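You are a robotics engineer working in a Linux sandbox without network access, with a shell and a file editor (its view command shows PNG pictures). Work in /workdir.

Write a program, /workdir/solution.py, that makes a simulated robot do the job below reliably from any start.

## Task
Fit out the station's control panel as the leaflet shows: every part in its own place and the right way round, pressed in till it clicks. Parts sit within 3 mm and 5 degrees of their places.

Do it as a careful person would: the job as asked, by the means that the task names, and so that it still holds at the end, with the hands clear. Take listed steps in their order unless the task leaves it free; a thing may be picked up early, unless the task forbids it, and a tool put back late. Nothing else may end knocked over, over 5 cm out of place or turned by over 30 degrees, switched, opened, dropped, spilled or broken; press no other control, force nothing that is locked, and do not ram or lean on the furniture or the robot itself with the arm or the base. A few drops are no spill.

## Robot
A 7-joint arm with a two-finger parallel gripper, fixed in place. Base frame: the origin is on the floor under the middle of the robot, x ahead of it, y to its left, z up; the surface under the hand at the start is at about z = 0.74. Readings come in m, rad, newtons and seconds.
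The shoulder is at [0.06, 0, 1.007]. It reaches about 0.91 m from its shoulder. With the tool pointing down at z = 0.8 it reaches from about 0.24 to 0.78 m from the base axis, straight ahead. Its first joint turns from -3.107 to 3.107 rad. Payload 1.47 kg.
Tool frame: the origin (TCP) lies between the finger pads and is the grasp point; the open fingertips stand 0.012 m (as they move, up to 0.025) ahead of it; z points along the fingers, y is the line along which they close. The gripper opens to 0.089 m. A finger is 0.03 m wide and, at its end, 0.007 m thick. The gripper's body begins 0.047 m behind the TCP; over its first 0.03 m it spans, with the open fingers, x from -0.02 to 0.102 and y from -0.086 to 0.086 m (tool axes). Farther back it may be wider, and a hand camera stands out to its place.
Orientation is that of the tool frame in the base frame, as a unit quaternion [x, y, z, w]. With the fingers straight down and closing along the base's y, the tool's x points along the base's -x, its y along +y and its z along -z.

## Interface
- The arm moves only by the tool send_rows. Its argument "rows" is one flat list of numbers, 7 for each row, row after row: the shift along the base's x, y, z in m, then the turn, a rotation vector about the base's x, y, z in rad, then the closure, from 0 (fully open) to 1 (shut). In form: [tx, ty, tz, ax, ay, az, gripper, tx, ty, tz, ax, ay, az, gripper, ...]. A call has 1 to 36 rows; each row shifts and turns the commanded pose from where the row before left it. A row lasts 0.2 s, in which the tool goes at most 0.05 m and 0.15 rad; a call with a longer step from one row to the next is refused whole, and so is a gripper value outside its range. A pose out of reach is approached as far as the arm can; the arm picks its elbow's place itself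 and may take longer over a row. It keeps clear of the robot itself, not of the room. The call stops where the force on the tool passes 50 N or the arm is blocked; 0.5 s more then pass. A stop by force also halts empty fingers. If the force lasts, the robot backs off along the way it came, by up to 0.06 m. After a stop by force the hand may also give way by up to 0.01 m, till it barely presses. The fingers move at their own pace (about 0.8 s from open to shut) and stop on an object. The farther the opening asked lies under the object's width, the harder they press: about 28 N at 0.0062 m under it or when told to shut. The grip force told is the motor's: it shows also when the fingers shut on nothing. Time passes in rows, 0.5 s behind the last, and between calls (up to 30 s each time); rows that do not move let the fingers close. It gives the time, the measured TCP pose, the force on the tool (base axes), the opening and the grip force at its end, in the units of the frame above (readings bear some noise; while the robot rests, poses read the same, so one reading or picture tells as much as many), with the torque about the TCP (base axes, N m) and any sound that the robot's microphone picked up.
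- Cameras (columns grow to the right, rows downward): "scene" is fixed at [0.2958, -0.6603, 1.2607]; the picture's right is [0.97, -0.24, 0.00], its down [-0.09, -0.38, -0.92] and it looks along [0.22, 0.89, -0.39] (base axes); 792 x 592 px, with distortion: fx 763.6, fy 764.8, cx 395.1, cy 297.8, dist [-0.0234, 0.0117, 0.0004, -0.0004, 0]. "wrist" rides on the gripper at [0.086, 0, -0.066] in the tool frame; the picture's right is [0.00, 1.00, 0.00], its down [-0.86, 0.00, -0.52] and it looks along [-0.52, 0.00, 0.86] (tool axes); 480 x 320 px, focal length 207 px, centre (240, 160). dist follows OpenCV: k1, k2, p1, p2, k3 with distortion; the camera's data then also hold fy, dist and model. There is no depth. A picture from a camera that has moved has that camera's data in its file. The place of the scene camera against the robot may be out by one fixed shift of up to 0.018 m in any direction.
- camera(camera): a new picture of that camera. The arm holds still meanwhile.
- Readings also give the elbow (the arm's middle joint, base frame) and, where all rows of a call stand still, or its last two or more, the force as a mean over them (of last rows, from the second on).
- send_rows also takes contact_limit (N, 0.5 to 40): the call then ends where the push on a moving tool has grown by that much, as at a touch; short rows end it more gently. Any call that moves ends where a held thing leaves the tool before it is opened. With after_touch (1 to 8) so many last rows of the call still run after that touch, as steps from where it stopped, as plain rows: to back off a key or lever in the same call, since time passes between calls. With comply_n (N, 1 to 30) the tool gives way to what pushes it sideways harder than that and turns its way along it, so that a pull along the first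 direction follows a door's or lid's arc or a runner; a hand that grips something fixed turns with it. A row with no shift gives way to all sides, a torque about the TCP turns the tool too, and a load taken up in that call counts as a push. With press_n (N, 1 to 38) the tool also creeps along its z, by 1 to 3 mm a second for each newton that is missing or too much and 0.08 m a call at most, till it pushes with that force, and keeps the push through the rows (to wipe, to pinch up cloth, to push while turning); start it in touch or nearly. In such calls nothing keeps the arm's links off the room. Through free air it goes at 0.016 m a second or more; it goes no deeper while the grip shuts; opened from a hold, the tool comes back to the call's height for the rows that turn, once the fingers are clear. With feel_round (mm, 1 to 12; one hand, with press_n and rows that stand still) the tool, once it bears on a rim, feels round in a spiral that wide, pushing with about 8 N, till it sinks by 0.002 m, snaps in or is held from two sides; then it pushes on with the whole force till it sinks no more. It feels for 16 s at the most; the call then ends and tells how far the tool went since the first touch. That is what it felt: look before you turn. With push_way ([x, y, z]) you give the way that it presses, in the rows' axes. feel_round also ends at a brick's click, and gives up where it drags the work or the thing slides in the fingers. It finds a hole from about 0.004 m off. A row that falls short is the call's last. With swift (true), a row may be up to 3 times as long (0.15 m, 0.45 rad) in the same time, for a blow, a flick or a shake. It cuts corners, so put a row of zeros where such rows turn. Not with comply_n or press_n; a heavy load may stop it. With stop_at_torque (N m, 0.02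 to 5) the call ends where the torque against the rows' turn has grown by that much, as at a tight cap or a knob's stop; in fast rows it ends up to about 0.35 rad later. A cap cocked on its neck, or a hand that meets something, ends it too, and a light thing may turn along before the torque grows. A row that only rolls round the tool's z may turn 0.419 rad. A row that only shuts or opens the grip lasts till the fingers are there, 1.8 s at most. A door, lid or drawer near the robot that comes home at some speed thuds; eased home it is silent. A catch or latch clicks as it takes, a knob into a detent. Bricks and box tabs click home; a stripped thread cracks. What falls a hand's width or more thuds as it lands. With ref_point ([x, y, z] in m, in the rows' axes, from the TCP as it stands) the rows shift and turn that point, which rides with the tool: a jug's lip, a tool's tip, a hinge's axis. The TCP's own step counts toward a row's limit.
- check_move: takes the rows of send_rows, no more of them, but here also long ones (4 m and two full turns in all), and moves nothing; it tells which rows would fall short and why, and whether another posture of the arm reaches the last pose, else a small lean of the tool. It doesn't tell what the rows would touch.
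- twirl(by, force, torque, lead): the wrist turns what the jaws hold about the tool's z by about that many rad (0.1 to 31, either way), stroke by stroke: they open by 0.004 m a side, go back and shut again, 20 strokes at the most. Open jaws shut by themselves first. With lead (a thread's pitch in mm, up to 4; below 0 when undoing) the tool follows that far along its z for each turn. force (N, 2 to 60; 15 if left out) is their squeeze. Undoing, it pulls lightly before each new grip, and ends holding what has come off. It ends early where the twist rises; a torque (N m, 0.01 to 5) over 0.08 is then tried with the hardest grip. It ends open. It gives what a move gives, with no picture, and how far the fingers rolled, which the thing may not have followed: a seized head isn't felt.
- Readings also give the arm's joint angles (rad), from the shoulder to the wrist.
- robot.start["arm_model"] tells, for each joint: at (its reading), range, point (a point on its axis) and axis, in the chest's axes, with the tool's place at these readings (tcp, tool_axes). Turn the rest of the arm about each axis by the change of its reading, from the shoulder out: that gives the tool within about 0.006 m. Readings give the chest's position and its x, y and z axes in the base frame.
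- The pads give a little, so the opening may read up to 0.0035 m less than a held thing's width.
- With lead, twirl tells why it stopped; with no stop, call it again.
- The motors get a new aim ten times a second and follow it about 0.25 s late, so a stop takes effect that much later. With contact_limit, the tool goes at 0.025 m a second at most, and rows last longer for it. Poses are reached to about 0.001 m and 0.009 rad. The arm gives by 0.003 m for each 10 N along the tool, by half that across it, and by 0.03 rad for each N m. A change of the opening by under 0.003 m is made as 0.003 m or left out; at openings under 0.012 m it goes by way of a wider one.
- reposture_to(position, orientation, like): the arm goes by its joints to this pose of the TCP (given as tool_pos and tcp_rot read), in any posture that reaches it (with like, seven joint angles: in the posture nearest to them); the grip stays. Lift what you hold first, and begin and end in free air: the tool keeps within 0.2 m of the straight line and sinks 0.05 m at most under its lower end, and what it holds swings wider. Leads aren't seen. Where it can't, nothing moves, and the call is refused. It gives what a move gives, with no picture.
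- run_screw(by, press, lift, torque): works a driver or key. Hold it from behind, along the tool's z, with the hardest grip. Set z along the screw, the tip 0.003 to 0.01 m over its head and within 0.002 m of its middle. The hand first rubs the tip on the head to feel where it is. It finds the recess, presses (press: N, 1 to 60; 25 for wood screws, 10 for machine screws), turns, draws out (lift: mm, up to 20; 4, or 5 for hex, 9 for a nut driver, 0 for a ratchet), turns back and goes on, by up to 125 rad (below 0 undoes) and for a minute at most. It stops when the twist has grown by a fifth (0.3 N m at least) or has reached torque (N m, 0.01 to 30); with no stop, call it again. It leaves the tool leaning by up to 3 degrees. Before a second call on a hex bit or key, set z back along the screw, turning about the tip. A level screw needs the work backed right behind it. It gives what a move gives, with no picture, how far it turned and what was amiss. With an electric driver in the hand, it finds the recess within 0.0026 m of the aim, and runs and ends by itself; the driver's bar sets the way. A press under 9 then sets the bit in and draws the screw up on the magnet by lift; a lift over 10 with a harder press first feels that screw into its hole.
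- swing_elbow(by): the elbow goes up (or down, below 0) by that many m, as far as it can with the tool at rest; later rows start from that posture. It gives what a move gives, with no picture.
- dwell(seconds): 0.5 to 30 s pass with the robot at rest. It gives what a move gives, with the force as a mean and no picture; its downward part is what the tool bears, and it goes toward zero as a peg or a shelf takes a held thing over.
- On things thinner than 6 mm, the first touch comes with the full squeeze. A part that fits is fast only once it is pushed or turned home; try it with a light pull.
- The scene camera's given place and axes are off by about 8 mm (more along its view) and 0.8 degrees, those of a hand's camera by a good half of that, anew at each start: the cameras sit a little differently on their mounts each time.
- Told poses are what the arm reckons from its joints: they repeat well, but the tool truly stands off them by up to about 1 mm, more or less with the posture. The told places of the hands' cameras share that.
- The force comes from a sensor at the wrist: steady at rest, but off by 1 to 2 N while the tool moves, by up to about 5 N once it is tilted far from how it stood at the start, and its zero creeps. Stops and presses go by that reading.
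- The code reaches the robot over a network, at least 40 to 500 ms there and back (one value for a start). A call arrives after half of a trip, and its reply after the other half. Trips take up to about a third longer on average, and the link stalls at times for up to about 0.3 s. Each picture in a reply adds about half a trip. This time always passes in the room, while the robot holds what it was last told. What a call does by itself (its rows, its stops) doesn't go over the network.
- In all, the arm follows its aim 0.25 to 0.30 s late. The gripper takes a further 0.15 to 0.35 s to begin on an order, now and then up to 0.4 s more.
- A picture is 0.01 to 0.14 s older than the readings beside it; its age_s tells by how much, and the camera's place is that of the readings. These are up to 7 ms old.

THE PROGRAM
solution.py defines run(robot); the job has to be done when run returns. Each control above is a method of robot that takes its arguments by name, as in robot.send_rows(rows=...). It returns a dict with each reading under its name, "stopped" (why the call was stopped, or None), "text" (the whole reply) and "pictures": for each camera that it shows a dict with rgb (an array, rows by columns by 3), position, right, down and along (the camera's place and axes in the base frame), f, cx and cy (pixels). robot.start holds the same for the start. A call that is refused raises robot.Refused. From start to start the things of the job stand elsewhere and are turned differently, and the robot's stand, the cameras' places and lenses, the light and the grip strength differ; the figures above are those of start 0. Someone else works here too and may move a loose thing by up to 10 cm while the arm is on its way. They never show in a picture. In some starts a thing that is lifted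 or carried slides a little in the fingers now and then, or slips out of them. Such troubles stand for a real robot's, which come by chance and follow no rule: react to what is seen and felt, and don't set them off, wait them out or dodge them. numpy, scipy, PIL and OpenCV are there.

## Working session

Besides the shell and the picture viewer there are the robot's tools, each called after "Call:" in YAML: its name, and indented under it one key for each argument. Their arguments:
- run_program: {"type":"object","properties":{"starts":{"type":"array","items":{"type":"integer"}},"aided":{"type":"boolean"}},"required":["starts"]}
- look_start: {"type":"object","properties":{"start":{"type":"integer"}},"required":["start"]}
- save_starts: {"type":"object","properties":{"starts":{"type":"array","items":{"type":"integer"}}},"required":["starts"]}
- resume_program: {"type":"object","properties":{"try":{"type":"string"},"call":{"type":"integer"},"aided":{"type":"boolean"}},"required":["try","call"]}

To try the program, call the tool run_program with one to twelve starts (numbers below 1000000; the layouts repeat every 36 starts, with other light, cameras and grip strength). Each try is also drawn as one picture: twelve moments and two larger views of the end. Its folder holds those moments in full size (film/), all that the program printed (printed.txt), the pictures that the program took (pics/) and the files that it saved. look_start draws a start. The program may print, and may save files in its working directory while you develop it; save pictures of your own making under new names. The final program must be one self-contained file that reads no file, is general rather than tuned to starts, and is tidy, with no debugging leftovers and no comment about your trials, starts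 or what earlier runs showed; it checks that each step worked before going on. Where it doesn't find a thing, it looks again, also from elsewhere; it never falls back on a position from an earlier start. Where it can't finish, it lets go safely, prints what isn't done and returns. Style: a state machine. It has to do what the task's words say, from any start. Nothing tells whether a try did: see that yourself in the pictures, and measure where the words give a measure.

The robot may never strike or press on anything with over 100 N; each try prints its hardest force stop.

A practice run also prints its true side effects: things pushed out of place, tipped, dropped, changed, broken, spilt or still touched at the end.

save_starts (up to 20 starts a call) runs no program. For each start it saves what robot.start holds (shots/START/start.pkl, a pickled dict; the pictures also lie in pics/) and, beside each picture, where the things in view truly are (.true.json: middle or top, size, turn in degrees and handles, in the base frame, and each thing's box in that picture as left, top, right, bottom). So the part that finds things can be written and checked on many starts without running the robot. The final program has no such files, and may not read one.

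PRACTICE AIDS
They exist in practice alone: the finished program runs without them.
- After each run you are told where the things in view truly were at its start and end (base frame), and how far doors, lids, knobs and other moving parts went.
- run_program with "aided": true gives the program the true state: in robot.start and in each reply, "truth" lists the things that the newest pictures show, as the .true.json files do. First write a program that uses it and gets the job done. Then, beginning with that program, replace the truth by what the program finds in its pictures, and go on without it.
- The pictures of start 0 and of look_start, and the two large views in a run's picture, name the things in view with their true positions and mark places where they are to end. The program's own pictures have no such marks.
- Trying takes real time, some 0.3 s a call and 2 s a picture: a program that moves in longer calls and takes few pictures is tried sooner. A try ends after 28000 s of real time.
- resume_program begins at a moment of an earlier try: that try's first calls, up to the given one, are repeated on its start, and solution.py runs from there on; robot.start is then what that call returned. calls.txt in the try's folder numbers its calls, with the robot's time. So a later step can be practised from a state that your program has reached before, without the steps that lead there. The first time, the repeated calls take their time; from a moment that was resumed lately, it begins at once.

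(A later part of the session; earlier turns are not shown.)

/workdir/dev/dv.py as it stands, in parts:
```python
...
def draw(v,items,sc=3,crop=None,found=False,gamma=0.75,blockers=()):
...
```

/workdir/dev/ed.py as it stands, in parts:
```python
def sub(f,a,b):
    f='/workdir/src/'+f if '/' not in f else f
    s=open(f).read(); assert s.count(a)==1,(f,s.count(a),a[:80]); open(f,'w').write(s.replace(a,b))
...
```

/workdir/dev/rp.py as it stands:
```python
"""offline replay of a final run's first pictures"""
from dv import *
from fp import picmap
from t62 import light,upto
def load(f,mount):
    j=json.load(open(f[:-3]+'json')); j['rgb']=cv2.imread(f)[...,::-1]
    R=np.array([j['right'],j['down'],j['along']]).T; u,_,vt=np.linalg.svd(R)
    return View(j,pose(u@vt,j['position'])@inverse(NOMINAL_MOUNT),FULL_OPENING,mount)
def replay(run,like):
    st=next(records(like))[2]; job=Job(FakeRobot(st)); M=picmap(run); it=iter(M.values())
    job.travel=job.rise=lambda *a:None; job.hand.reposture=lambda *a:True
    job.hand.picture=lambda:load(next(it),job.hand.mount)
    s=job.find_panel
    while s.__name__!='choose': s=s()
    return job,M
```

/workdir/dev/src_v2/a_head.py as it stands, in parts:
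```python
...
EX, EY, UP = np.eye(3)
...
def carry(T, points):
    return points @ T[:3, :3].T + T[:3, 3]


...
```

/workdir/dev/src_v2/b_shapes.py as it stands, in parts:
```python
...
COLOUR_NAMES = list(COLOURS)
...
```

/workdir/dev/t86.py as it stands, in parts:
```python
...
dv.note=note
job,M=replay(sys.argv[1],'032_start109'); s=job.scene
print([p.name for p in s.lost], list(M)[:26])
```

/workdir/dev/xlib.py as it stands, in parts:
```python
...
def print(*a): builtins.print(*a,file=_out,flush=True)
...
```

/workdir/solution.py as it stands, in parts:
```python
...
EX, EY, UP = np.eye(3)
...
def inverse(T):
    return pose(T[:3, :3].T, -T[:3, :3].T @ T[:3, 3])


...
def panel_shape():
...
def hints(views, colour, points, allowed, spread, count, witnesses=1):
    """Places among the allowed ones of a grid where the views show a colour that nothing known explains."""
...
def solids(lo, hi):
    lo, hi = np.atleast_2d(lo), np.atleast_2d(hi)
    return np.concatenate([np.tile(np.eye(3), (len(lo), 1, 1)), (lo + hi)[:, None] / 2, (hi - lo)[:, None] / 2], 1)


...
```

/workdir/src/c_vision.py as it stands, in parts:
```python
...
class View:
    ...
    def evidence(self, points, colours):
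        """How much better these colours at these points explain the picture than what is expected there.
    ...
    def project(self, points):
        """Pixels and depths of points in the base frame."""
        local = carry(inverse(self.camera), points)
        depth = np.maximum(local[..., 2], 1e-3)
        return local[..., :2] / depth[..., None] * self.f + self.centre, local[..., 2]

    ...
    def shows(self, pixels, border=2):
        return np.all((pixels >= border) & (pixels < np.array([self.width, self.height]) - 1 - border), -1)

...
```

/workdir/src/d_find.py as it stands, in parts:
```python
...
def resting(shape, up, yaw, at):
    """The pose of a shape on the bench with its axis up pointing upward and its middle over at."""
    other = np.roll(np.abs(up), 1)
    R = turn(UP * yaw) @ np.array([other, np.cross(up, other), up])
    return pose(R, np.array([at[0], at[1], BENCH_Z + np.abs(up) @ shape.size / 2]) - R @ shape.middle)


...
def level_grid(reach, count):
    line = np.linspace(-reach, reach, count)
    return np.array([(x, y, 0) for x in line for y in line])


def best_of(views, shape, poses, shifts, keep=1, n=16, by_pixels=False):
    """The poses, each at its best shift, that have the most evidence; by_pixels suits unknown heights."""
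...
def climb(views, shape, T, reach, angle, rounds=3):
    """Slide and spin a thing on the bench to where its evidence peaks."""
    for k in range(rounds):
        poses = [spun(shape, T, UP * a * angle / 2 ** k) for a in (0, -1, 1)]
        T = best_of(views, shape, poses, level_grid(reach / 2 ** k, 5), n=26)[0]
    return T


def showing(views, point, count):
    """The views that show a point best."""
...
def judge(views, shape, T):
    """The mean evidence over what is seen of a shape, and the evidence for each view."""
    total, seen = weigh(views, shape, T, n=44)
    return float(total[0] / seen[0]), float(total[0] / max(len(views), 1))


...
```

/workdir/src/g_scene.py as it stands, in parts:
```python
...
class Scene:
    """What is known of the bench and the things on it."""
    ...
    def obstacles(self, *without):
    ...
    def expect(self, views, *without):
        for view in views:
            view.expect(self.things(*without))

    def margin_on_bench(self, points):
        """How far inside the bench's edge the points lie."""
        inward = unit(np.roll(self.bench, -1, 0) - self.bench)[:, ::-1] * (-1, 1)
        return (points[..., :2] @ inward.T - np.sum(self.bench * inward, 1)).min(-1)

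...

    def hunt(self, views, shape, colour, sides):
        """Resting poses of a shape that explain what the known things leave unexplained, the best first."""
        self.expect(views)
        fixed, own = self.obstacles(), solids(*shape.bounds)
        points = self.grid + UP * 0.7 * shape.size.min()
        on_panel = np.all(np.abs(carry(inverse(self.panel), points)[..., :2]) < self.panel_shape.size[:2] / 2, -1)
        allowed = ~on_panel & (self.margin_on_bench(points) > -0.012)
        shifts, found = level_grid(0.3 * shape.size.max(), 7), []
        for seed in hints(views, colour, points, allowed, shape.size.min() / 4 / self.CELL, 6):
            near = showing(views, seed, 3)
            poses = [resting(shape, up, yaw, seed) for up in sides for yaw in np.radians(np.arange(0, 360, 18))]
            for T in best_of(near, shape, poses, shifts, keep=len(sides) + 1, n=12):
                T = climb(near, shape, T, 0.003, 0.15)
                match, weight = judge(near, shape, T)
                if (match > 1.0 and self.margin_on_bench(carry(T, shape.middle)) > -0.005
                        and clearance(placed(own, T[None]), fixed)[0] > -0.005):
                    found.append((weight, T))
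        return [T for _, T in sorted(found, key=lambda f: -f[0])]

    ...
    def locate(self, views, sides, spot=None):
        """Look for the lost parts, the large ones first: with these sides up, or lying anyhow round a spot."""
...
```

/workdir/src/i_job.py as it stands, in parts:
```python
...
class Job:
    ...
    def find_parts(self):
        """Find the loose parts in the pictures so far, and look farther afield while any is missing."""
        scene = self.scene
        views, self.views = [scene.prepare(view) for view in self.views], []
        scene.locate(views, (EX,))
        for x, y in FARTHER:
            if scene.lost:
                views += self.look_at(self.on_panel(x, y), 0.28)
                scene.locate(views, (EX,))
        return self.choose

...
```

View /workdir/v/a.png

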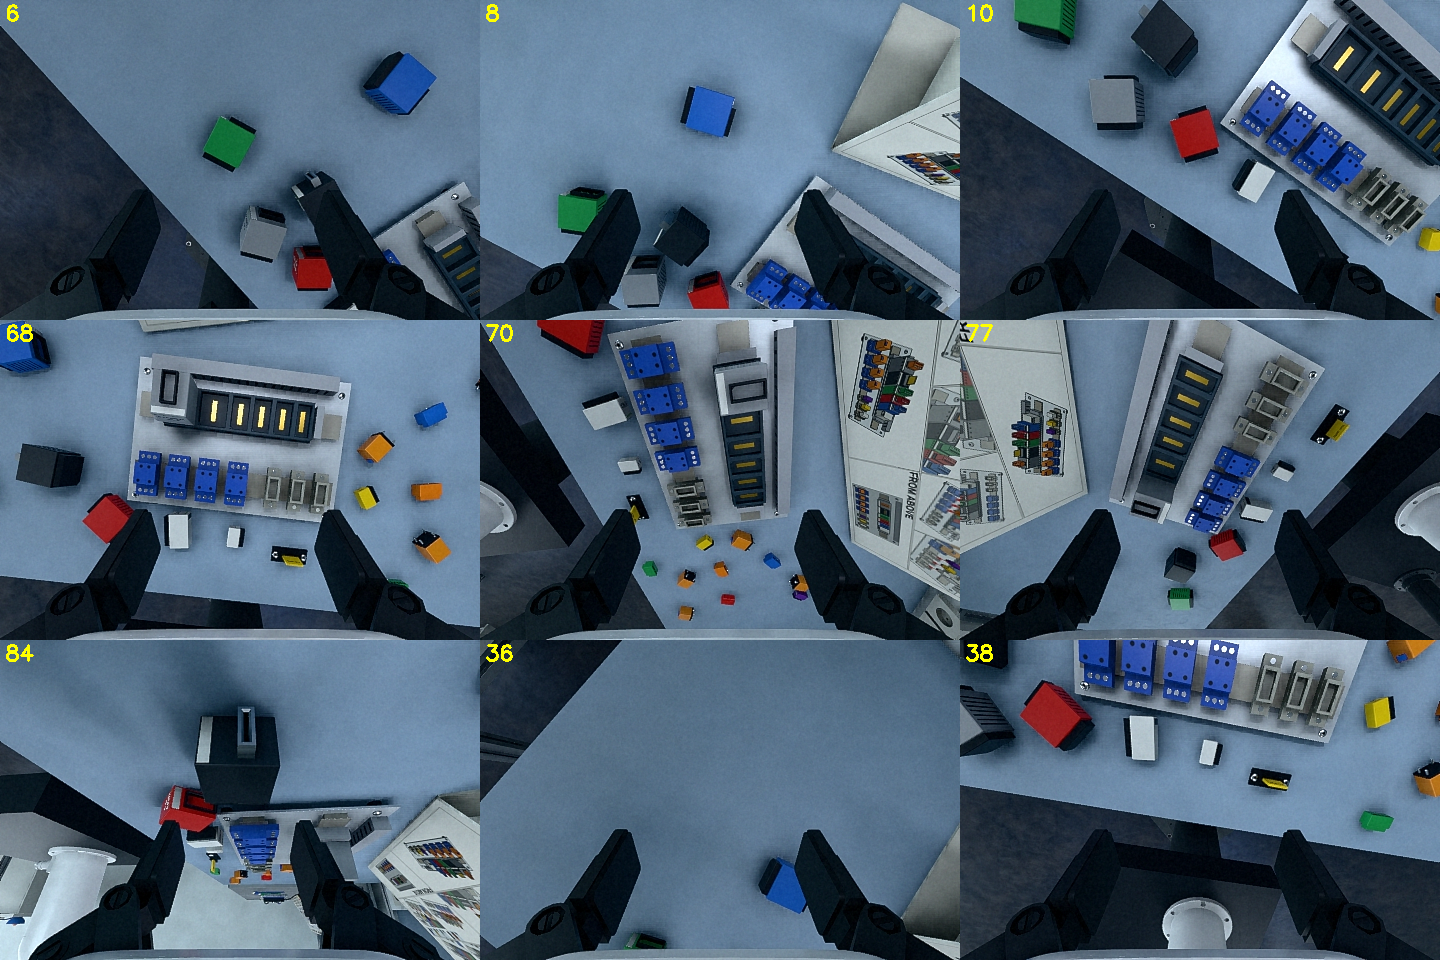

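```bash
cd /workdir; cat > dev/t87.py <<'EOF'
from rp import *
import dv,pickle
dv.note=lambda *a:None
h=dv.hints; bo=dv.Scene.hunt
def spy(views,colour,points,allowed,spread,count,witnesses=1):
    out=h(views,colour,points,allowed,spread,count,witnesses)
    if colour=='coal' and not done: print(len(views),np.round(out[:,:2],3).tolist(), np.round(h(views,colour,points,allowed,spread,30,witnesses)[:,:2],3).tolist()); done.append(views)
    return out
done=[]
dv.hints=spy
class Stop(Exception): pass
def hunt(self,views,shape,colour,sides):
    r=bo(self,views,shape,colour,sides)
    if colour=='coal':
        print('bench',np.round(self.bench,3).tolist(),'gain',self.gain)
        c=np.array(eval(sys.argv[2])); near=showing(views,c,3)
        T=resting(shape,EX,0,c)
        poses=[resting(shape,EX,y,c) for y in np.radians(np.arange(0,360,18))]
        for T in best_of(near,shape,poses,level_grid(0.3*shape.size.max(),7),keep=2,n=12):
            T=climb(near,shape,T,0.003,0.15); print(carry(T,shape.middle),judge(near,shape,T),[judge([w],shape,T) for w in near])
        for w in views:
            p,d=w.project(c)
            if d>0 and w.shows(p,2): print(np.round(p),w.blind[int(p[1]),int(p[0])],w.image[int(p[1]),int(p[0])],w.evidence(c[None],COLOUR_NAMES.index('coal')))
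        cv2.imwrite('v/a%s.png'%sys.argv[1][-3:],np.hstack([draw(w,[(shape,T)],sc=4,crop=400) for w in near]))
        raise Stop
    return r
dv.Scene.hunt=hunt
try: replay(sys.argv[1],'032_start109')
except Stop: pass
EOF
(python dev/t87.py 034_start126 [0.443,0.314,0.769] > /tmp/a.txt &  python dev/t87.py 034_start135 [0.225,0.258,0.769] > /tmp/b.txt; wait); cat /tmp/a.txt /tmp/b.txt; cat src/c_vision.py
```

```text
13 [[0.44, 0.292], [0.26, 0.46], [0.338, 0.31], [0.26, 0.592], [0.26, -0.53], [0.26, -0.578]] [[0.44, 0.292], [0.26, 0.46], [0.338, 0.31], [0.26, 0.592], [0.26, -0.53], [0.26, -0.578], [0.26, -0.296], [0.26, -0.176], [0.26, -0.116], [0.26, 0.652], [0.26, 0.31], [0.26, 0.202], [0.368, -0.044], [0.308, -0.632], [0.26, 0.04], [0.266, -0.032], [0.392, 0.136], [0.362, 0.19], [0.608, 0.328], [0.41, -0.242]]
bench [[0.26, 0.73], [0.26, -0.65], [0.83, -0.65], [0.83, 0.73]] gain [1.3261 1.1966 1.0915]
[0.4453 0.3144 0.761 ] (0.5048811020457411, 0.0019607124791121166) [(-0.03018481795472899, -0.00010994998669334994), (0.30430470300460466, 0.0012253512167723036), (1.1972939217812089, 0.004766736207257396)]
[0.4409 0.3089 0.761 ] (0.3883075913108251, 0.0015116148634271005) [(-0.35182055339515433, -0.0013090411329862164), (0.5607905112281999, 0.00214272923182409), (0.8946873767087659, 0.003701156491443428)]
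[149. 145.] False [23.9216 37.6923 41.465 ] (array([1.0932], dtype=float32), array([ True]))
[319. 200.] True [23.3617 36.1667 43.5274] (array([0.], dtype=float32), array([False]))
[199. 237.] False [10.0734 26.1871 33.2143] (array([1.0528], dtype=float32), array([ True]))
[203.  39.] False [34.6863 45.1968 53.6928] (array([0.2664], dtype=float32), array([ True]))
[ 28. 204.] False [51.6154 57.7099 64.7468] (array([2.5638], dtype=float32), array([ True]))
[274. 307.] False [ 7.1765 15.3125 20.    ] (array([2.211], dtype=float32), array([ True]))
13 [[0.242, 0.262], [0.326, 0.724], [0.164, 0.58], [0.374, 0.466], [0.428, 0.154], [0.53, 0.46]] [[0.242, 0.262], [0.326, 0.724], [0.164, 0.58], [0.374, 0.466], [0.428, 0.154], [0.53, 0.46], [0.614, -0.17], [0.674, 0.094]]
bench [[-0.205, 0.643], [0.782, -0.344], [1.172, 0.046], [0.185, 1.033]] gain [1.0609 1.0938 1.2016]
[0.2169 0.2499 0.761 ] (1.5024250443402738, 0.004902037314462339) [(1.6762214985705408, 0.0048486675510318175), (1.6950580013641705, 0.006197100494105728), (1.1298567167476747, 0.003660343898249469)]
[0.2139 0.2554 0.761 ] (1.373525043383528, 0.0046163342699612545) [(1.6013554332484532, 0.004805389397876756), (1.1581630103175868, 0.0044894010202558695), (1.4206689142989752, 0.004554212391751137)]
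[153. 247.] True [8.3817 7.8873 6.3699] (array([0.], dtype=float32), array([False]))
[259. 208.] False [23.424  23.6765 21.9858] (array([3.], dtype=float32), array([ True]))
[ 90. 287.] True [24.5968 20.7407 17.7143] (array([0.], dtype=float32), array([False]))
[435. 241.] False [16.9444 15.6897 18.2353] (array([3.], dtype=float32), array([ True]))
[460. 207.] False [26.5645 28.     27.3529] (array([3.], dtype=float32), array([ True]))
[168. 279.] False [30.2479 27.1318 26.2132] (array([0.0558], dtype=float32), array([ True]))

# ---------------------------------------------------------------- pictures and edge fitting

def opponent(rgb):
    """Brightness, red against green, and green against blue."""
    return rgb @ np.array([[1 / 3, 1, 0], [1 / 3, -1, 1], [1 / 3, 0, -1]], np.float32)


BIN_LOW, BIN_SIZE, BIN_COUNT = np.array([0, -150, -141]), np.array([6, 3, 3]), np.array([48, 120, 115])


def colour_table():
    """The log likelihood of every binned colour for each material, under any shade and glare."""
    shades = {1.25: 0.4, 1.1: 1.5, 0.95: 2, 0.8: 1.2, 0.65: 0.8, 0.5: 0.6, 0.35: 0.25}
    glares = {0: 1, 35: 0.5, 60: 0.2, 90: 0.08, 125: 0.04, 160: 0.02}
    table = []
    for name, rgb in zip(COLOUR_NAMES, PALETTE):
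        if name == 'bench':
            looks = [(rgb.mean() * k + (rgb - rgb.mean()) * k ** 0.4, w) for k, w in shades.items()]
        else:
            looks = [(np.hypot(rgb * k, g), w * u) for k, w in shades.items() for g, u in glares.items()]
        means, weights = opponent(np.array([a for a, _ in looks])), np.array([w for _, w in looks])
        tint = 3 + 0.05 * np.linalg.norm(means[:, 1:], axis=1)
        bells = []
        for k, spread in enumerate((8 + 0.04 * means[:, 0], tint, tint)):
            z = (BIN_LOW[k] + BIN_SIZE[k] * np.arange(BIN_COUNT[k]) - means[:, k, None]) / spread[:, None]
            bells.append((1 + z ** 2 / 6) ** -3.5 / (2.6 * spread[:, None]))
        tints = (bells[1][:, :, None] * bells[2][:, None]).reshape(len(looks), -1)
        density = (bells[0].T * weights / weights.sum()) @ tints
        table.append(np.log(density.ravel() + 1e-8).astype(np.float32))
    return np.array(table)


COLOUR_TABLE = colour_table()
BEST_COLOUR = COLOUR_TABLE.max(0)
PROOF = 3.0
BURNT_OUT, WHITE = (248, 235, 225), COLOUR_NAMES.index('white')


class View:
    """A wrist picture.  mount is the camera's pose in the tool frame, shared by all views."""

    def __init__(self, picture, tool, opening, mount):
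        self.f, self.centre = picture['f'], np.array([picture['cx'], picture['cy']]) - 0.5
        self.raw = np.asarray(picture['rgb'], np.float32)
        self.image = self.raw
        self.height, self.width = self.raw.shape[:2]
        self.tool, self.opening, self.mount = tool, opening, mount
        self.hand = (Shape(grown(finger_boxes(opening), 1), 50), tool)
        self.pixels = np.indices((self.width, self.height)).T
        self.code = self.blind = self.bare = self.ground = self.top = None

    @property
    def camera(self):
        return self.tool @ self.mount

    def balance(self, gain):
        """Scale the channels so that the bench has its usual colour, and bin the colours; burnt-out ones are white."""
        self.image = self.raw * np.float32(gain)
        colours = np.where(np.all(self.raw > BURNT_OUT, 2, keepdims=True), 0.9 * PALETTE[WHITE], self.image)
        bins = np.clip(np.rint((opponent(colours) - BIN_LOW) / BIN_SIZE), 0, BIN_COUNT - 1).astype(int)
        self.code = np.ravel_multi_index(bins.transpose(2, 0, 1), BIN_COUNT)

    def silhouettes(self, shape, T):
        """Outline, colour and top height of each box of a shape, the lowest first."""
        corners = carry(T, shape.corners[shape.bulky])
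        pixels, depth = self.project(corners)
        tops = corners[..., 2].max(1)
        for i in np.argsort(tops):
            if depth[i].min() > 0.005:
                yield cv2.convexHull(np.rint(pixels[i]).astype(np.int32)), int(shape.colour[shape.bulky[i]]), tops[i]

    def expect(self, things):
        """Note what each pixel would show if there were only these things (shape, pose)."""
        self.ground, self.top = self.bare.copy(), np.zeros(self.bare.shape, np.float32)
        for shape, T in sorted(things, key=lambda thing: carry(thing[1], thing[0].corners)[..., 2].max()):
            for outline, colour, top in self.silhouettes(shape, T):
                cv2.fillConvexPoly(self.ground, outline, colour)
                cv2.fillConvexPoly(self.top, outline, float(top))

    def evidence(self, points, colours):
        """How much better these colours at these points explain the picture than what is expected there.

        Also tells which of the points the picture can say anything about.
        """
        pixels, depth = self.project(points)
        u = np.clip(np.rint(pixels[..., 0]), 0, self.width - 1).astype(int)
        v = np.clip(np.rint(pixels[..., 1]), 0, self.height - 1).astype(int)
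        code, seen = self.code[v, u], self.shows(pixels, 0) & (depth > 0.02) & ~self.blind[v, u]
        likely = COLOUR_TABLE[colours, code]
        proof = np.minimum(likely - COLOUR_TABLE[self.ground[v, u], code], PROOF)
        proof = np.maximum(np.minimum(proof, PROOF - 0.7 * (BEST_COLOUR[code] - likely - 1)), -PROOF)
        seen &= (points[..., 2] > self.top[v, u]) | (proof > 1)
        return proof * seen, seen

    def project(self, points):
        """Pixels and depths of points in the base frame."""
        local = carry(inverse(self.camera), points)
        depth = np.maximum(local[..., 2], 1e-3)
        return local[..., :2] / depth[..., None] * self.f + self.centre, local[..., 2]

    def rays(self, pixels):
        flat = (np.asarray(pixels, float) - self.centre) / self.f
        return np.concatenate([flat, np.ones_like(flat[..., :1])], -1) @ self.camera[:3, :3].T

    def onto(self, pixels, z):
        """Where the pixels' rays meet the level plane at height z."""
        rays, eye = self.rays(pixels), self.camera[:3, 3]
        return eye + rays * (z - eye[2]) / np.minimum(rays[..., 2:], -1e-3)

    def shows(self, pixels, border=2):
        return np.all((pixels >= border) & (pixels < np.array([self.width, self.height]) - 1 - border), -1)

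    def hidden(self, points, blockers):
        """Which points lie behind the fingers or one of the blockers (shape, pose)."""
        eye = self.camera[:3, 3]
        out = np.zeros(len(points), bool)
        rays = unit(points - eye)
        for shape, T in [self.hand] + list(blockers):
            offset = carry(T, shape.middle) - eye
            reach = max(offset @ offset - shape.size @ shape.size / 4, 0)
            near = np.flatnonzero(rays @ offset >= np.sqrt(reach)) if reach else np.arange(len(points))
            if len(near):
                back = inverse(T)
                out[near] |= shape.cast(carry(back, eye), (points[near] - eye) @ T[:3, :3])[0] < 0.995
        return out


def sample(image, pixels):
    """Bilinear values of an image at an array of pixels with two leading dimensions."""
    pixels = np.asarray(pixels, np.float32)
    return cv2.remap(image, pixels, None, cv2.INTER_LINEAR, borderMode=cv2.BORDER_REPLICATE)


class Outline:
    """The edges of a shape that a view should show, and the colour step expected across each."""

    def __init__(self, view, shape, T, blockers=(), on_bench=True):
        eye = carry(inverse(T), view.camera[:3, 3])
        rays = shape.edge_point - eye
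        pixels, depth = view.project(carry(T, shape.edge_point))
        facing = (rays * shape.edge_side < 0).any(1)
        index = np.flatnonzero(view.shows(pixels, 4) & (depth > 0.02) & facing)
        rays, depth = rays[index], depth[index]
        across = unit(np.cross(np.eye(3)[shape.edge_axis[index]], rays))
        offset = across * (0.8 * depth / view.f)[:, None]
        hits = [shape.cast(eye, rays + s * offset) for s in (-1, 1)]
        own = [(box_ == shape.edge_owner[index]) & (np.abs(t - 1) * depth < 4 * MM) for t, box_, _ in hits]
        covered = [(t - 1) * depth < -4 * MM for t, _, _ in hits]
        colours = [np.where(np.isfinite(t), shape.colour[box_], 0) for t, box_, _ in hits]
        backdrop = ~np.isfinite(hits[0][0]) | ~np.isfinite(hits[1][0])
        alike = (colours[0] == colours[1]) & (hits[0][2] == hits[1][2])
        keep = (own[0] | own[1]) & ~covered[0] & ~covered[1] & ~alike
        for s in (-2.5, 2.5):
            keep[keep] &= ~view.hidden(carry(T, (eye + rays + s * offset)[keep]), blockers)
        step = (PALETTE[colours[1]] - PALETTE[colours[0]])[keep]
        signed = np.linalg.norm(step, axis=1) > 55
        if not on_bench:
            signed &= ~backdrop[keep]
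        self.view, self.index = view, index[keep]
        self.points, self.across = shape.edge_point[self.index], across[keep]
        self.along = np.eye(3)[shape.edge_axis[self.index]]
        self.step, self.signed = unit(step), signed
        self.weight = np.where((colours[0] == colours[1])[keep], 0.4, 1.0)

    def search(self, T, reach):
        """Look across each edge for the picture's own edge, up to reach pixels away."""
        view, world = self.view, carry(T, self.points)
        pixels = view.project(world)[0]
        tangent = unit(view.project(world + self.along @ T[:3, :3].T * MM)[0] - pixels)
        normal = tangent[:, ::-1] * (1, -1)
        outward = view.project(world + self.across @ T[:3, :3].T * MM)[0] - pixels
        normal *= np.sign(np.sum(normal * outward, 1))[:, None]
        s = np.arange(-np.ceil(reach) - 1.5, np.ceil(reach) + 1.6, 0.5)
        line = pixels[:, None] + normal[:, None] * s[:, None]
        profile = sum(sample(view.image, line + k * tangent[:, None]) for k in (-1, 0, 1)) / 3
        slope = profile[:, 3:] - profile[:, :-3]
        s = s[3:] - 0.75
        size = np.linalg.norm(slope, axis=2)
        power = np.where(self.signed[:, None], np.einsum('nsc,nc->ns', slope, self.step), size)
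        mid = power[:, 1:-1]
        peak = (mid >= power[:, :-2]) & (mid > power[:, 2:]) & (mid > 0)
        merit = np.sqrt(np.maximum(mid, 0)) * peak * np.exp(-0.5 * (s[1:-1] / (0.7 * reach)) ** 2)
        best, rows = merit.argmax(1) + 1, np.arange(len(pixels))
        a, b, c = (power[rows, best + k] for k in (-1, 0, 1))
        shift = s[best] + 0.5 * np.clip(0.5 * (a - c) / np.minimum(a - 2 * b + c, -1e-6), -0.5, 0.5)
        self.normal, self.found = normal, pixels + normal * shift[:, None]
        self.trust = np.clip((b - 4) / 16, 0, 1) * (merit.max(1) > 0) * self.weight

    def errors(self, T):
        """Pixel errors, the points in the base frame, and each error's gradient by its point."""
        view, world = self.view, carry(T, self.points)
        pixels, depth = view.project(world)
        flat = (pixels - view.centre) / view.f
        local = np.c_[self.normal, -np.sum(self.normal * flat, 1)] * (view.f / depth)[:, None]
        return np.sum((pixels - self.found) * self.normal, 1), world, local @ view.camera[:3, :3].T


def robust(errors, scale):
    return np.maximum(1 - (errors / scale) ** 2, 0) ** 2


def nudged(T, step, pivot):
    R = turn(step[3:])
    return pose(R @ T[:3, :3], R @ (T[:3, 3] - pivot) + pivot + step[:3])


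def fit_edges(views, shape, T, slack, reaches=(5, 3, 2, 1.5), blockers=(), on_bench=True, axes=None):
    """Refine a pose.  slack: how far it may move (3 shifts, 3 turns) along axes (the base's).

    Returns the pose and the share of the expected edges that the pictures bear out.
    """
    basis = np.kron(np.eye(2), np.eye(3) if axes is None else axes)
    prior = basis @ np.diag(1 / np.square(slack)) @ basis.T
    moved, share = np.zeros(6), 0.0
    for reach in reaches:
        outlines = [o for o in (Outline(v, shape, T, blockers, on_bench) for v in views) if len(o.points) > 5]
        if not outlines:
            return T, 0.0
        for outline in outlines:
            outline.search(T, reach)
        trust = np.concatenate([o.trust for o in outlines])
        for _ in range(3):
            errors, world, gradient = (np.concatenate(a) for a in zip(*(o.errors(T) for o in outlines)))
            pivot = carry(T, shape.middle)
            J = np.c_[gradient, np.cross(world - pivot, gradient)]
            w = trust * robust(errors, 1.2 * reach)
            step = -np.linalg.solve(J.T @ (J * w[:, None]) + prior, J.T @ (w * errors) + prior @ moved)
            T, moved = nudged(T, step, pivot), moved + step
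        share = np.sum(trust * robust(errors, 2.0)) / sum(o.weight.sum() for o in outlines)
    return T, float(share)


def fit_mount(views, shape, T, mount, reaches):
    """Refine a level thing's pose together with the camera's mount, which is changed in place.

    The thing's height is left alone until the search has narrowed.
    """
    share = 0.0
    for reach in reaches:
        slack = [0.05, 0.05, 0.01 if reach < 3 else 1e-7, 1e-7, 1e-7, 0.2] + [0.01] * 3 + [0.02] * 3
        prior = np.diag(1 / np.square(slack))
        outlines = [o for o in (Outline(v, shape, T) for v in views) if len(o.points) > 5]
        for outline in outlines:
            outline.search(T, reach)
        for _ in range(3):
            H, g, good = prior.copy(), np.zeros(12), 0.0
            for outline in outlines:
                errors, world, gradient = outline.errors(T)
                camera = outline.view.camera
                local, local_gradient = carry(inverse(camera), world), gradient @ camera[:3, :3]
                J = np.c_[gradient, np.cross(world - T[:3, 3], gradient),
                          -local_gradient, -np.cross(local, local_gradient)]
                w = outline.trust * robust(errors, 1.2 * reach)
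                H += J.T @ (J * w[:, None])
                g += J.T @ (w * errors)
                good += np.sum(outline.trust * robust(errors, 2.0))
            step = -np.linalg.solve(H, g)
            T = nudged(T, step[:6], T[:3, 3])
            mount[:] = mount @ pose(turn(step[9:]), step[6:9])
        share = good / max(sum(o.weight.sum() for o in outlines), 1)
    return T, float(share)
```

```bash
cd /workdir; cat > /tmp/e2.py <<'EOF'
import sys; sys.path.insert(0,'dev')
from ed import sub
sub('g_scene.py','''    def hunt(self, views, shape, colour, sides):
        """Resting poses of a shape that explain what the known things leave unexplained, the best first."""
        self.expect(views)
        fixed, own = self.obstacles(), solids(*shape.bounds)
        points = self.grid + UP * 0.7 * shape.size.min()
        on_panel = np.all(np.abs(carry(inverse(self.panel), points)[..., :2]) < self.panel_shape.size[:2] / 2, -1)
        allowed = ~on_panel & (self.margin_on_bench(points) > -0.012)
        shifts, found = level_grid(0.3 * shape.size.max(), 7), []
        for seed in hints(views, colour, points, allowed, shape.size.min() / 4 / self.CELL, 6):
''','''    def likely_places(self, views, shape, colour):
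        """Where on the bench the views show a colour that the known things leave unexplained, the clearest first."""
        self.expect(views)
        points = self.grid + UP * 0.7 * shape.size.min()
        on_panel = np.all(np.abs(carry(inverse(self.panel), points)[..., :2]) < self.panel_shape.size[:2] / 2, -1)
        allowed = ~on_panel & (self.margin_on_bench(points) > -0.012)
        return list(hints(views, colour, points, allowed, shape.size.min() / 4 / self.CELL, 6))

    def hunt(self, views, shape, colour, sides):
        """Resting poses of a shape that explain what is seen at its likely places, the best first."""
        fixed, own = self.obstacles(), solids(*shape.bounds)
        shifts, found = level_grid(0.3 * shape.size.max(), 7), []
        for seed in self.likely_places(views, shape, colour):
''')
sub('i_job.py','''        """Find the loose parts in the pictures so far, and look farther afield while any is missing."""''',
'''        """Find the loose parts in the pictures so far, then farther afield; any still missing is to be searched for."""''')
sub('i_job.py','''                scene.locate(views, (EX,))
        return self.choose
''','''                scene.locate(views, (EX,))
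        for part in scene.lost:
            part.last_seen = (scene.likely_places(views, part.shape, part.colour) + [scene.panel[:3, 3]])[0]
        return self.choose
''')
EOF
python /tmp/e2.py; python dev/build.py final; awk 'length>120' solution.py; python -m pyflakes solution.py 2>/dev/null; cp solution.py dev/final_v5.py; wc -l solution.py
```

```text
2008 solution.py
```

Call:
run_program:
  starts: [126,135,137,143]

```text
start 126: the program ran to its end; ended at 1369 s after 665 calls; force stops 0; side effects: none; picture: runs/040_start126/film.png
truly, at the start (base frame, m): power module middle [0.352, 0.32, 0.761], turned -143.0 degrees; processor module middle [0.443, 0.314, 0.761], turned -94.0 degrees; input module middle [0.394, 0.446, 0.754], turned -154.0 degrees; output module middle [0.375, 0.223, 0.754], turned -126.0 degrees; analogue module middle [0.604, 0.373, 0.754], turned 110.0 degrees; end module middle [0.369, 0.125, 0.752], turned 98.0 degrees; orange terminal block middle [0.47, -0.246, 0.748], turned -168.0 degrees; green terminal block middle [0.313, -0.219, 0.748], turned -179.0 degrees; red terminal block middle [0.471, -0.37, 0.748], turned 70.0 degrees; blue terminal block middle [0.585, -0.234, 0.748], turned -146.0 degrees; memory card middle [0.345, -0.05, 0.76], turned -90.0 degrees; plug-in relay middle [0.388, -0.263, 0.751], turned -134.0 degrees; plug-in relay middle [0.351, -0.416, 0.751], turned 155.0 degrees; plug-in relay middle [0.528, -0.156, 0.751], turned 143.0 degrees; plug-in relay middle [0.648, -0.32, 0.751], turned -29.0 degrees; purple fuse carrier middle [0.653, -0.381, 0.747], turned -130.0 degrees
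truly, at the end (base frame, m): power module middle [0.547, 0.133, 0.796], turned -90.0 degrees; processor module middle [0.547, 0.089, 0.799], turned -90.0 degrees; input module middle [0.547, 0.052, 0.796], turned -90.0 degrees; output module middle [0.547, 0.022, 0.796], turned -90.0 degrees; analogue module middle [0.547, -0.008, 0.797], turned -89.0 degrees; end module middle [0.547, -0.036, 0.783], turned -89.0 degrees; orange terminal block middle [0.552, 0.133, 0.834], turned -90.0 degrees; green terminal block middle [0.552, 0.052, 0.834], turned -90.0 degrees; red terminal block middle [0.552, 0.022, 0.834], turned -90.0 degrees; blue terminal block middle [0.552, -0.008, 0.834], turned -90.0 degrees; memory card middle [0.552, 0.089, 0.837], turned -90.0 degrees; plug-in relay middle [0.449, 0.046, 0.793], turned -90.0 degrees; plug-in relay middle [0.449, 0.172, 0.792], turned -90.0 degrees; plug-in relay middle [0.449, 0.13, 0.792], turned -90.0 degrees; plug-in relay middle [0.449, 0.088, 0.792], turned -90.0 degrees; purple fuse carrier middle [0.449, -0.006, 0.781], turned -89.0 degrees
The panel is fitted out.

start 135: the program ran to its end; ended at 1825 s after 736 calls; force stops 0; side effects: none; picture: runs/040_start135/film.png
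truly, at the start (base frame, m): power module middle [0.347, 0.735, 0.761], turned -178.0 degrees; processor module middle [0.225, 0.258, 0.761], turned -116.0 degrees; input module middle [0.515, 0.484, 0.754], turned -40.0 degrees; output module middle [0.339, 0.472, 0.754], turned 37.0 degrees; analogue module middle [0.209, 0.434, 0.754], turned 164.0 degrees; end module middle [0.152, 0.598, 0.752], turned -59.0 degrees; orange terminal block middle [0.579, 0.056, 0.748], turned -58.0 degrees; green terminal block middle [0.582, -0.054, 0.748], turned -20.0 degrees; red terminal block middle [0.691, 0.048, 0.748], turned -23.0 degrees; blue terminal block middle [0.536, 0.105, 0.748], turned -162.0 degrees; memory card middle [0.421, 0.138, 0.76], turned -45.0 degrees; plug-in relay middle [0.813, 0.015, 0.751], turned 65.0 degrees; plug-in relay middle [0.33, 0.196, 0.751], turned 36.0 degrees; plug-in relay middle [0.673, 0.115, 0.751], turned 76.0 degrees; plug-in relay middle [0.656, 0.323, 0.751], turned -178.0 degrees; purple fuse carrier middle [0.496, 0.03, 0.747], turned 144.0 degrees
truly, at the end (base frame, m): power module middle [0.434, 0.41, 0.796], turned -45.0 degrees; processor module middle [0.465, 0.379, 0.799], turned -45.0 degrees; input module middle [0.491, 0.353, 0.797], turned -45.0 degrees; output module middle [0.513, 0.332, 0.796], turned -45.0 degrees; analogue module middle [0.534, 0.31, 0.796], turned -45.0 degrees; end module middle [0.554, 0.29, 0.783], turned -45.0 degrees; orange terminal block middle [0.438, 0.414, 0.834], turned -45.0 degrees; green terminal block middle [0.495, 0.356, 0.834], turned -45.0 degrees; red terminal block middle [0.516, 0.335, 0.834], turned -45.0 degrees; blue terminal block middle [0.538,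 0.314, 0.834], turned -45.0 degrees; memory card middle [0.469, 0.383, 0.837], turned -45.0 degrees; plug-in relay middle [0.337, 0.368, 0.792], turned -45.0 degrees; plug-in relay middle [0.367, 0.339, 0.792], turned -45.0 degrees; plug-in relay middle [0.397, 0.309, 0.792], turned -45.0 degrees; plug-in relay middle [0.426, 0.279, 0.792], turned -45.0 degrees; purple fuse carrier middle [0.463, 0.242, 0.781], turned -45.0 degrees
The panel is fitted out.

start 137: the program ran to its end; ended at 1734 s after 663 calls; force stops 0; side effects: none; picture: runs/040_start137/film.png
truly, at the start (base frame, m): power module middle [0.328, 0.346, 0.761], turned 99.0 degrees; processor module middle [0.277, 0.576, 0.761], turned -131.0 degrees; input module middle [0.444, 0.647, 0.754], turned 1.0 degrees; output module middle [0.385, 0.727, 0.754], turned -66.0 degrees; analogue module middle [0.137, 0.6, 0.754], turned 134.0 degrees; end module middle [0.249, 0.466, 0.752], turned 166.0 degrees; orange terminal block middle [0.736, 0.314, 0.748], turned 174.0 degrees; green terminal block middle [0.604, 0.061, 0.748], turned 121.0 degrees; red terminal block middle [0.399, 0.3, 0.748], turned 0.0 degrees; blue terminal block middle [0.841, 0.128, 0.748], turned 31.0 degrees; memory card middle [0.456, 0.244, 0.76], turned -45.0 degrees; plug-in relay middle [0.693, 0.352, 0.751], turned -114.0 degrees; plug-in relay middle [0.691, 0.245, 0.751], turned 65.0 degrees; plug-in relay middle [0.778, 0.192, 0.751], turned 161.0 degrees; plug-in relay middle [0.606, 0.136, 0.751], turned 137.0 degrees; purple fuse carrier middle [0.503, 0.216, 0.747], turned 32.0 degrees
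truly, at the end (base frame, m): power module middle [0.47, 0.516, 0.796], turned -45.0 degrees; processor module middle [0.501, 0.485, 0.799], turned -45.0 degrees; input module middle [0.527, 0.459, 0.796], turned -45.0 degrees; output module middle [0.548, 0.438, 0.796], turned -45.0 degrees; analogue module middle [0.569, 0.416, 0.796], turned -45.0 degrees; end module middle [0.589, 0.396, 0.784], turned -45.0 degrees; orange terminal block middle [0.473, 0.52, 0.834], turned -45.0 degrees; green terminal block middle [0.53, 0.462, 0.834], turned -45.0 degrees; red terminal block middle [0.552, 0.441, 0.834], turned -45.0 degrees; blue terminal block middle [0.573, 0.42, 0.834], turned -45.0 degrees; memory card middle [0.504, 0.489, 0.837], turned -45.0 degrees; plug-in relay middle [0.373, 0.474, 0.792], turned -45.0 degrees; plug-in relay middle [0.432, 0.415, 0.792], turned -45.0 degrees; plug-in relay middle [0.462, 0.385, 0.792], turned -45.0 degrees; plug-in relay middle [0.402, 0.445, 0.792], turned -45.0 degrees; purple fuse carrier middle [0.499, 0.348, 0.781], turned -45.0 degrees
The panel is fitted out.

start 143: the program ran to its end; ended at 1513 s after 732 calls; force stops 0; side effects: none; picture: runs/040_start143/film.png
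truly, at the start (base frame, m): power module middle [0.21, 0.294, 0.761], turned 129.0 degrees; processor module middle [0.245, 0.668, 0.761], turned 146.0 degrees; input module middle [0.174, 0.487, 0.754], turned 53.0 degrees; output module middle [0.317, 0.468, 0.754], turned -81.0 degrees; analogue module middle [0.353, 0.233, 0.754], turned -11.0 degrees; end module middle [0.273, 0.552, 0.752], turned 147.0 degrees; orange terminal block middle [0.621, 0.09, 0.748], turned -84.0 degrees; green terminal block middle [0.681, -0.078, 0.748], turned -33.0 degrees; red terminal block middle [0.574, 0.152, 0.748], turned -38.0 degrees; blue terminal block middle [0.535, 0.046, 0.748], turned -179.0 degrees; memory card middle [0.421, 0.138, 0.76], turned -45.0 degrees; plug-in relay middle [0.447, 0.161, 0.752], turned 71.0 degrees; plug-in relay middle [0.775, -0.093, 0.751], turned 122.0 degrees; plug-in relay middle [0.464, 0.062, 0.751], turned 7.0 degrees; plug-in relay middle [0.679, 0.055, 0.751], turned 133.0 degrees; purple fuse carrier middle [0.743, 0.111, 0.747], turned -15.0 degrees
truly, at the end (base frame, m): power module middle [0.434, 0.41, 0.797], turned -45.0 degrees; processor module middle [0.465, 0.379, 0.799], turned -45.0 degrees; input module middle [0.492, 0.353, 0.796], turned -45.0 degrees; output module middle [0.513, 0.332, 0.796], turned -45.0 degrees; analogue module middle [0.534, 0.31, 0.796], turned -45.0 degrees; end module middle [0.554, 0.291, 0.784], turned -45.0 degrees; orange terminal block middle [0.438, 0.413, 0.834], turned -45.0 degrees; green terminal block middle [0.495, 0.356, 0.834], turned -45.0 degrees; red terminal block middle [0.516, 0.335, 0.834], turned -45.0 degrees; blue terminal block middle [0.537, 0.314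, 0.834], turned -45.0 degrees; memory card middle [0.469, 0.383, 0.837], turned -45.0 degrees; plug-in relay middle [0.426, 0.279, 0.792], turned -45.0 degrees; plug-in relay middle [0.367, 0.338, 0.792], turned -45.0 degrees; plug-in relay middle [0.397, 0.309, 0.792], turned -45.0 degrees; plug-in relay middle [0.337, 0.369, 0.793], turned -45.0 degrees; purple fuse carrier middle [0.463, 0.242, 0.781], turned -45.0 degrees
The panel is fitted out.
```

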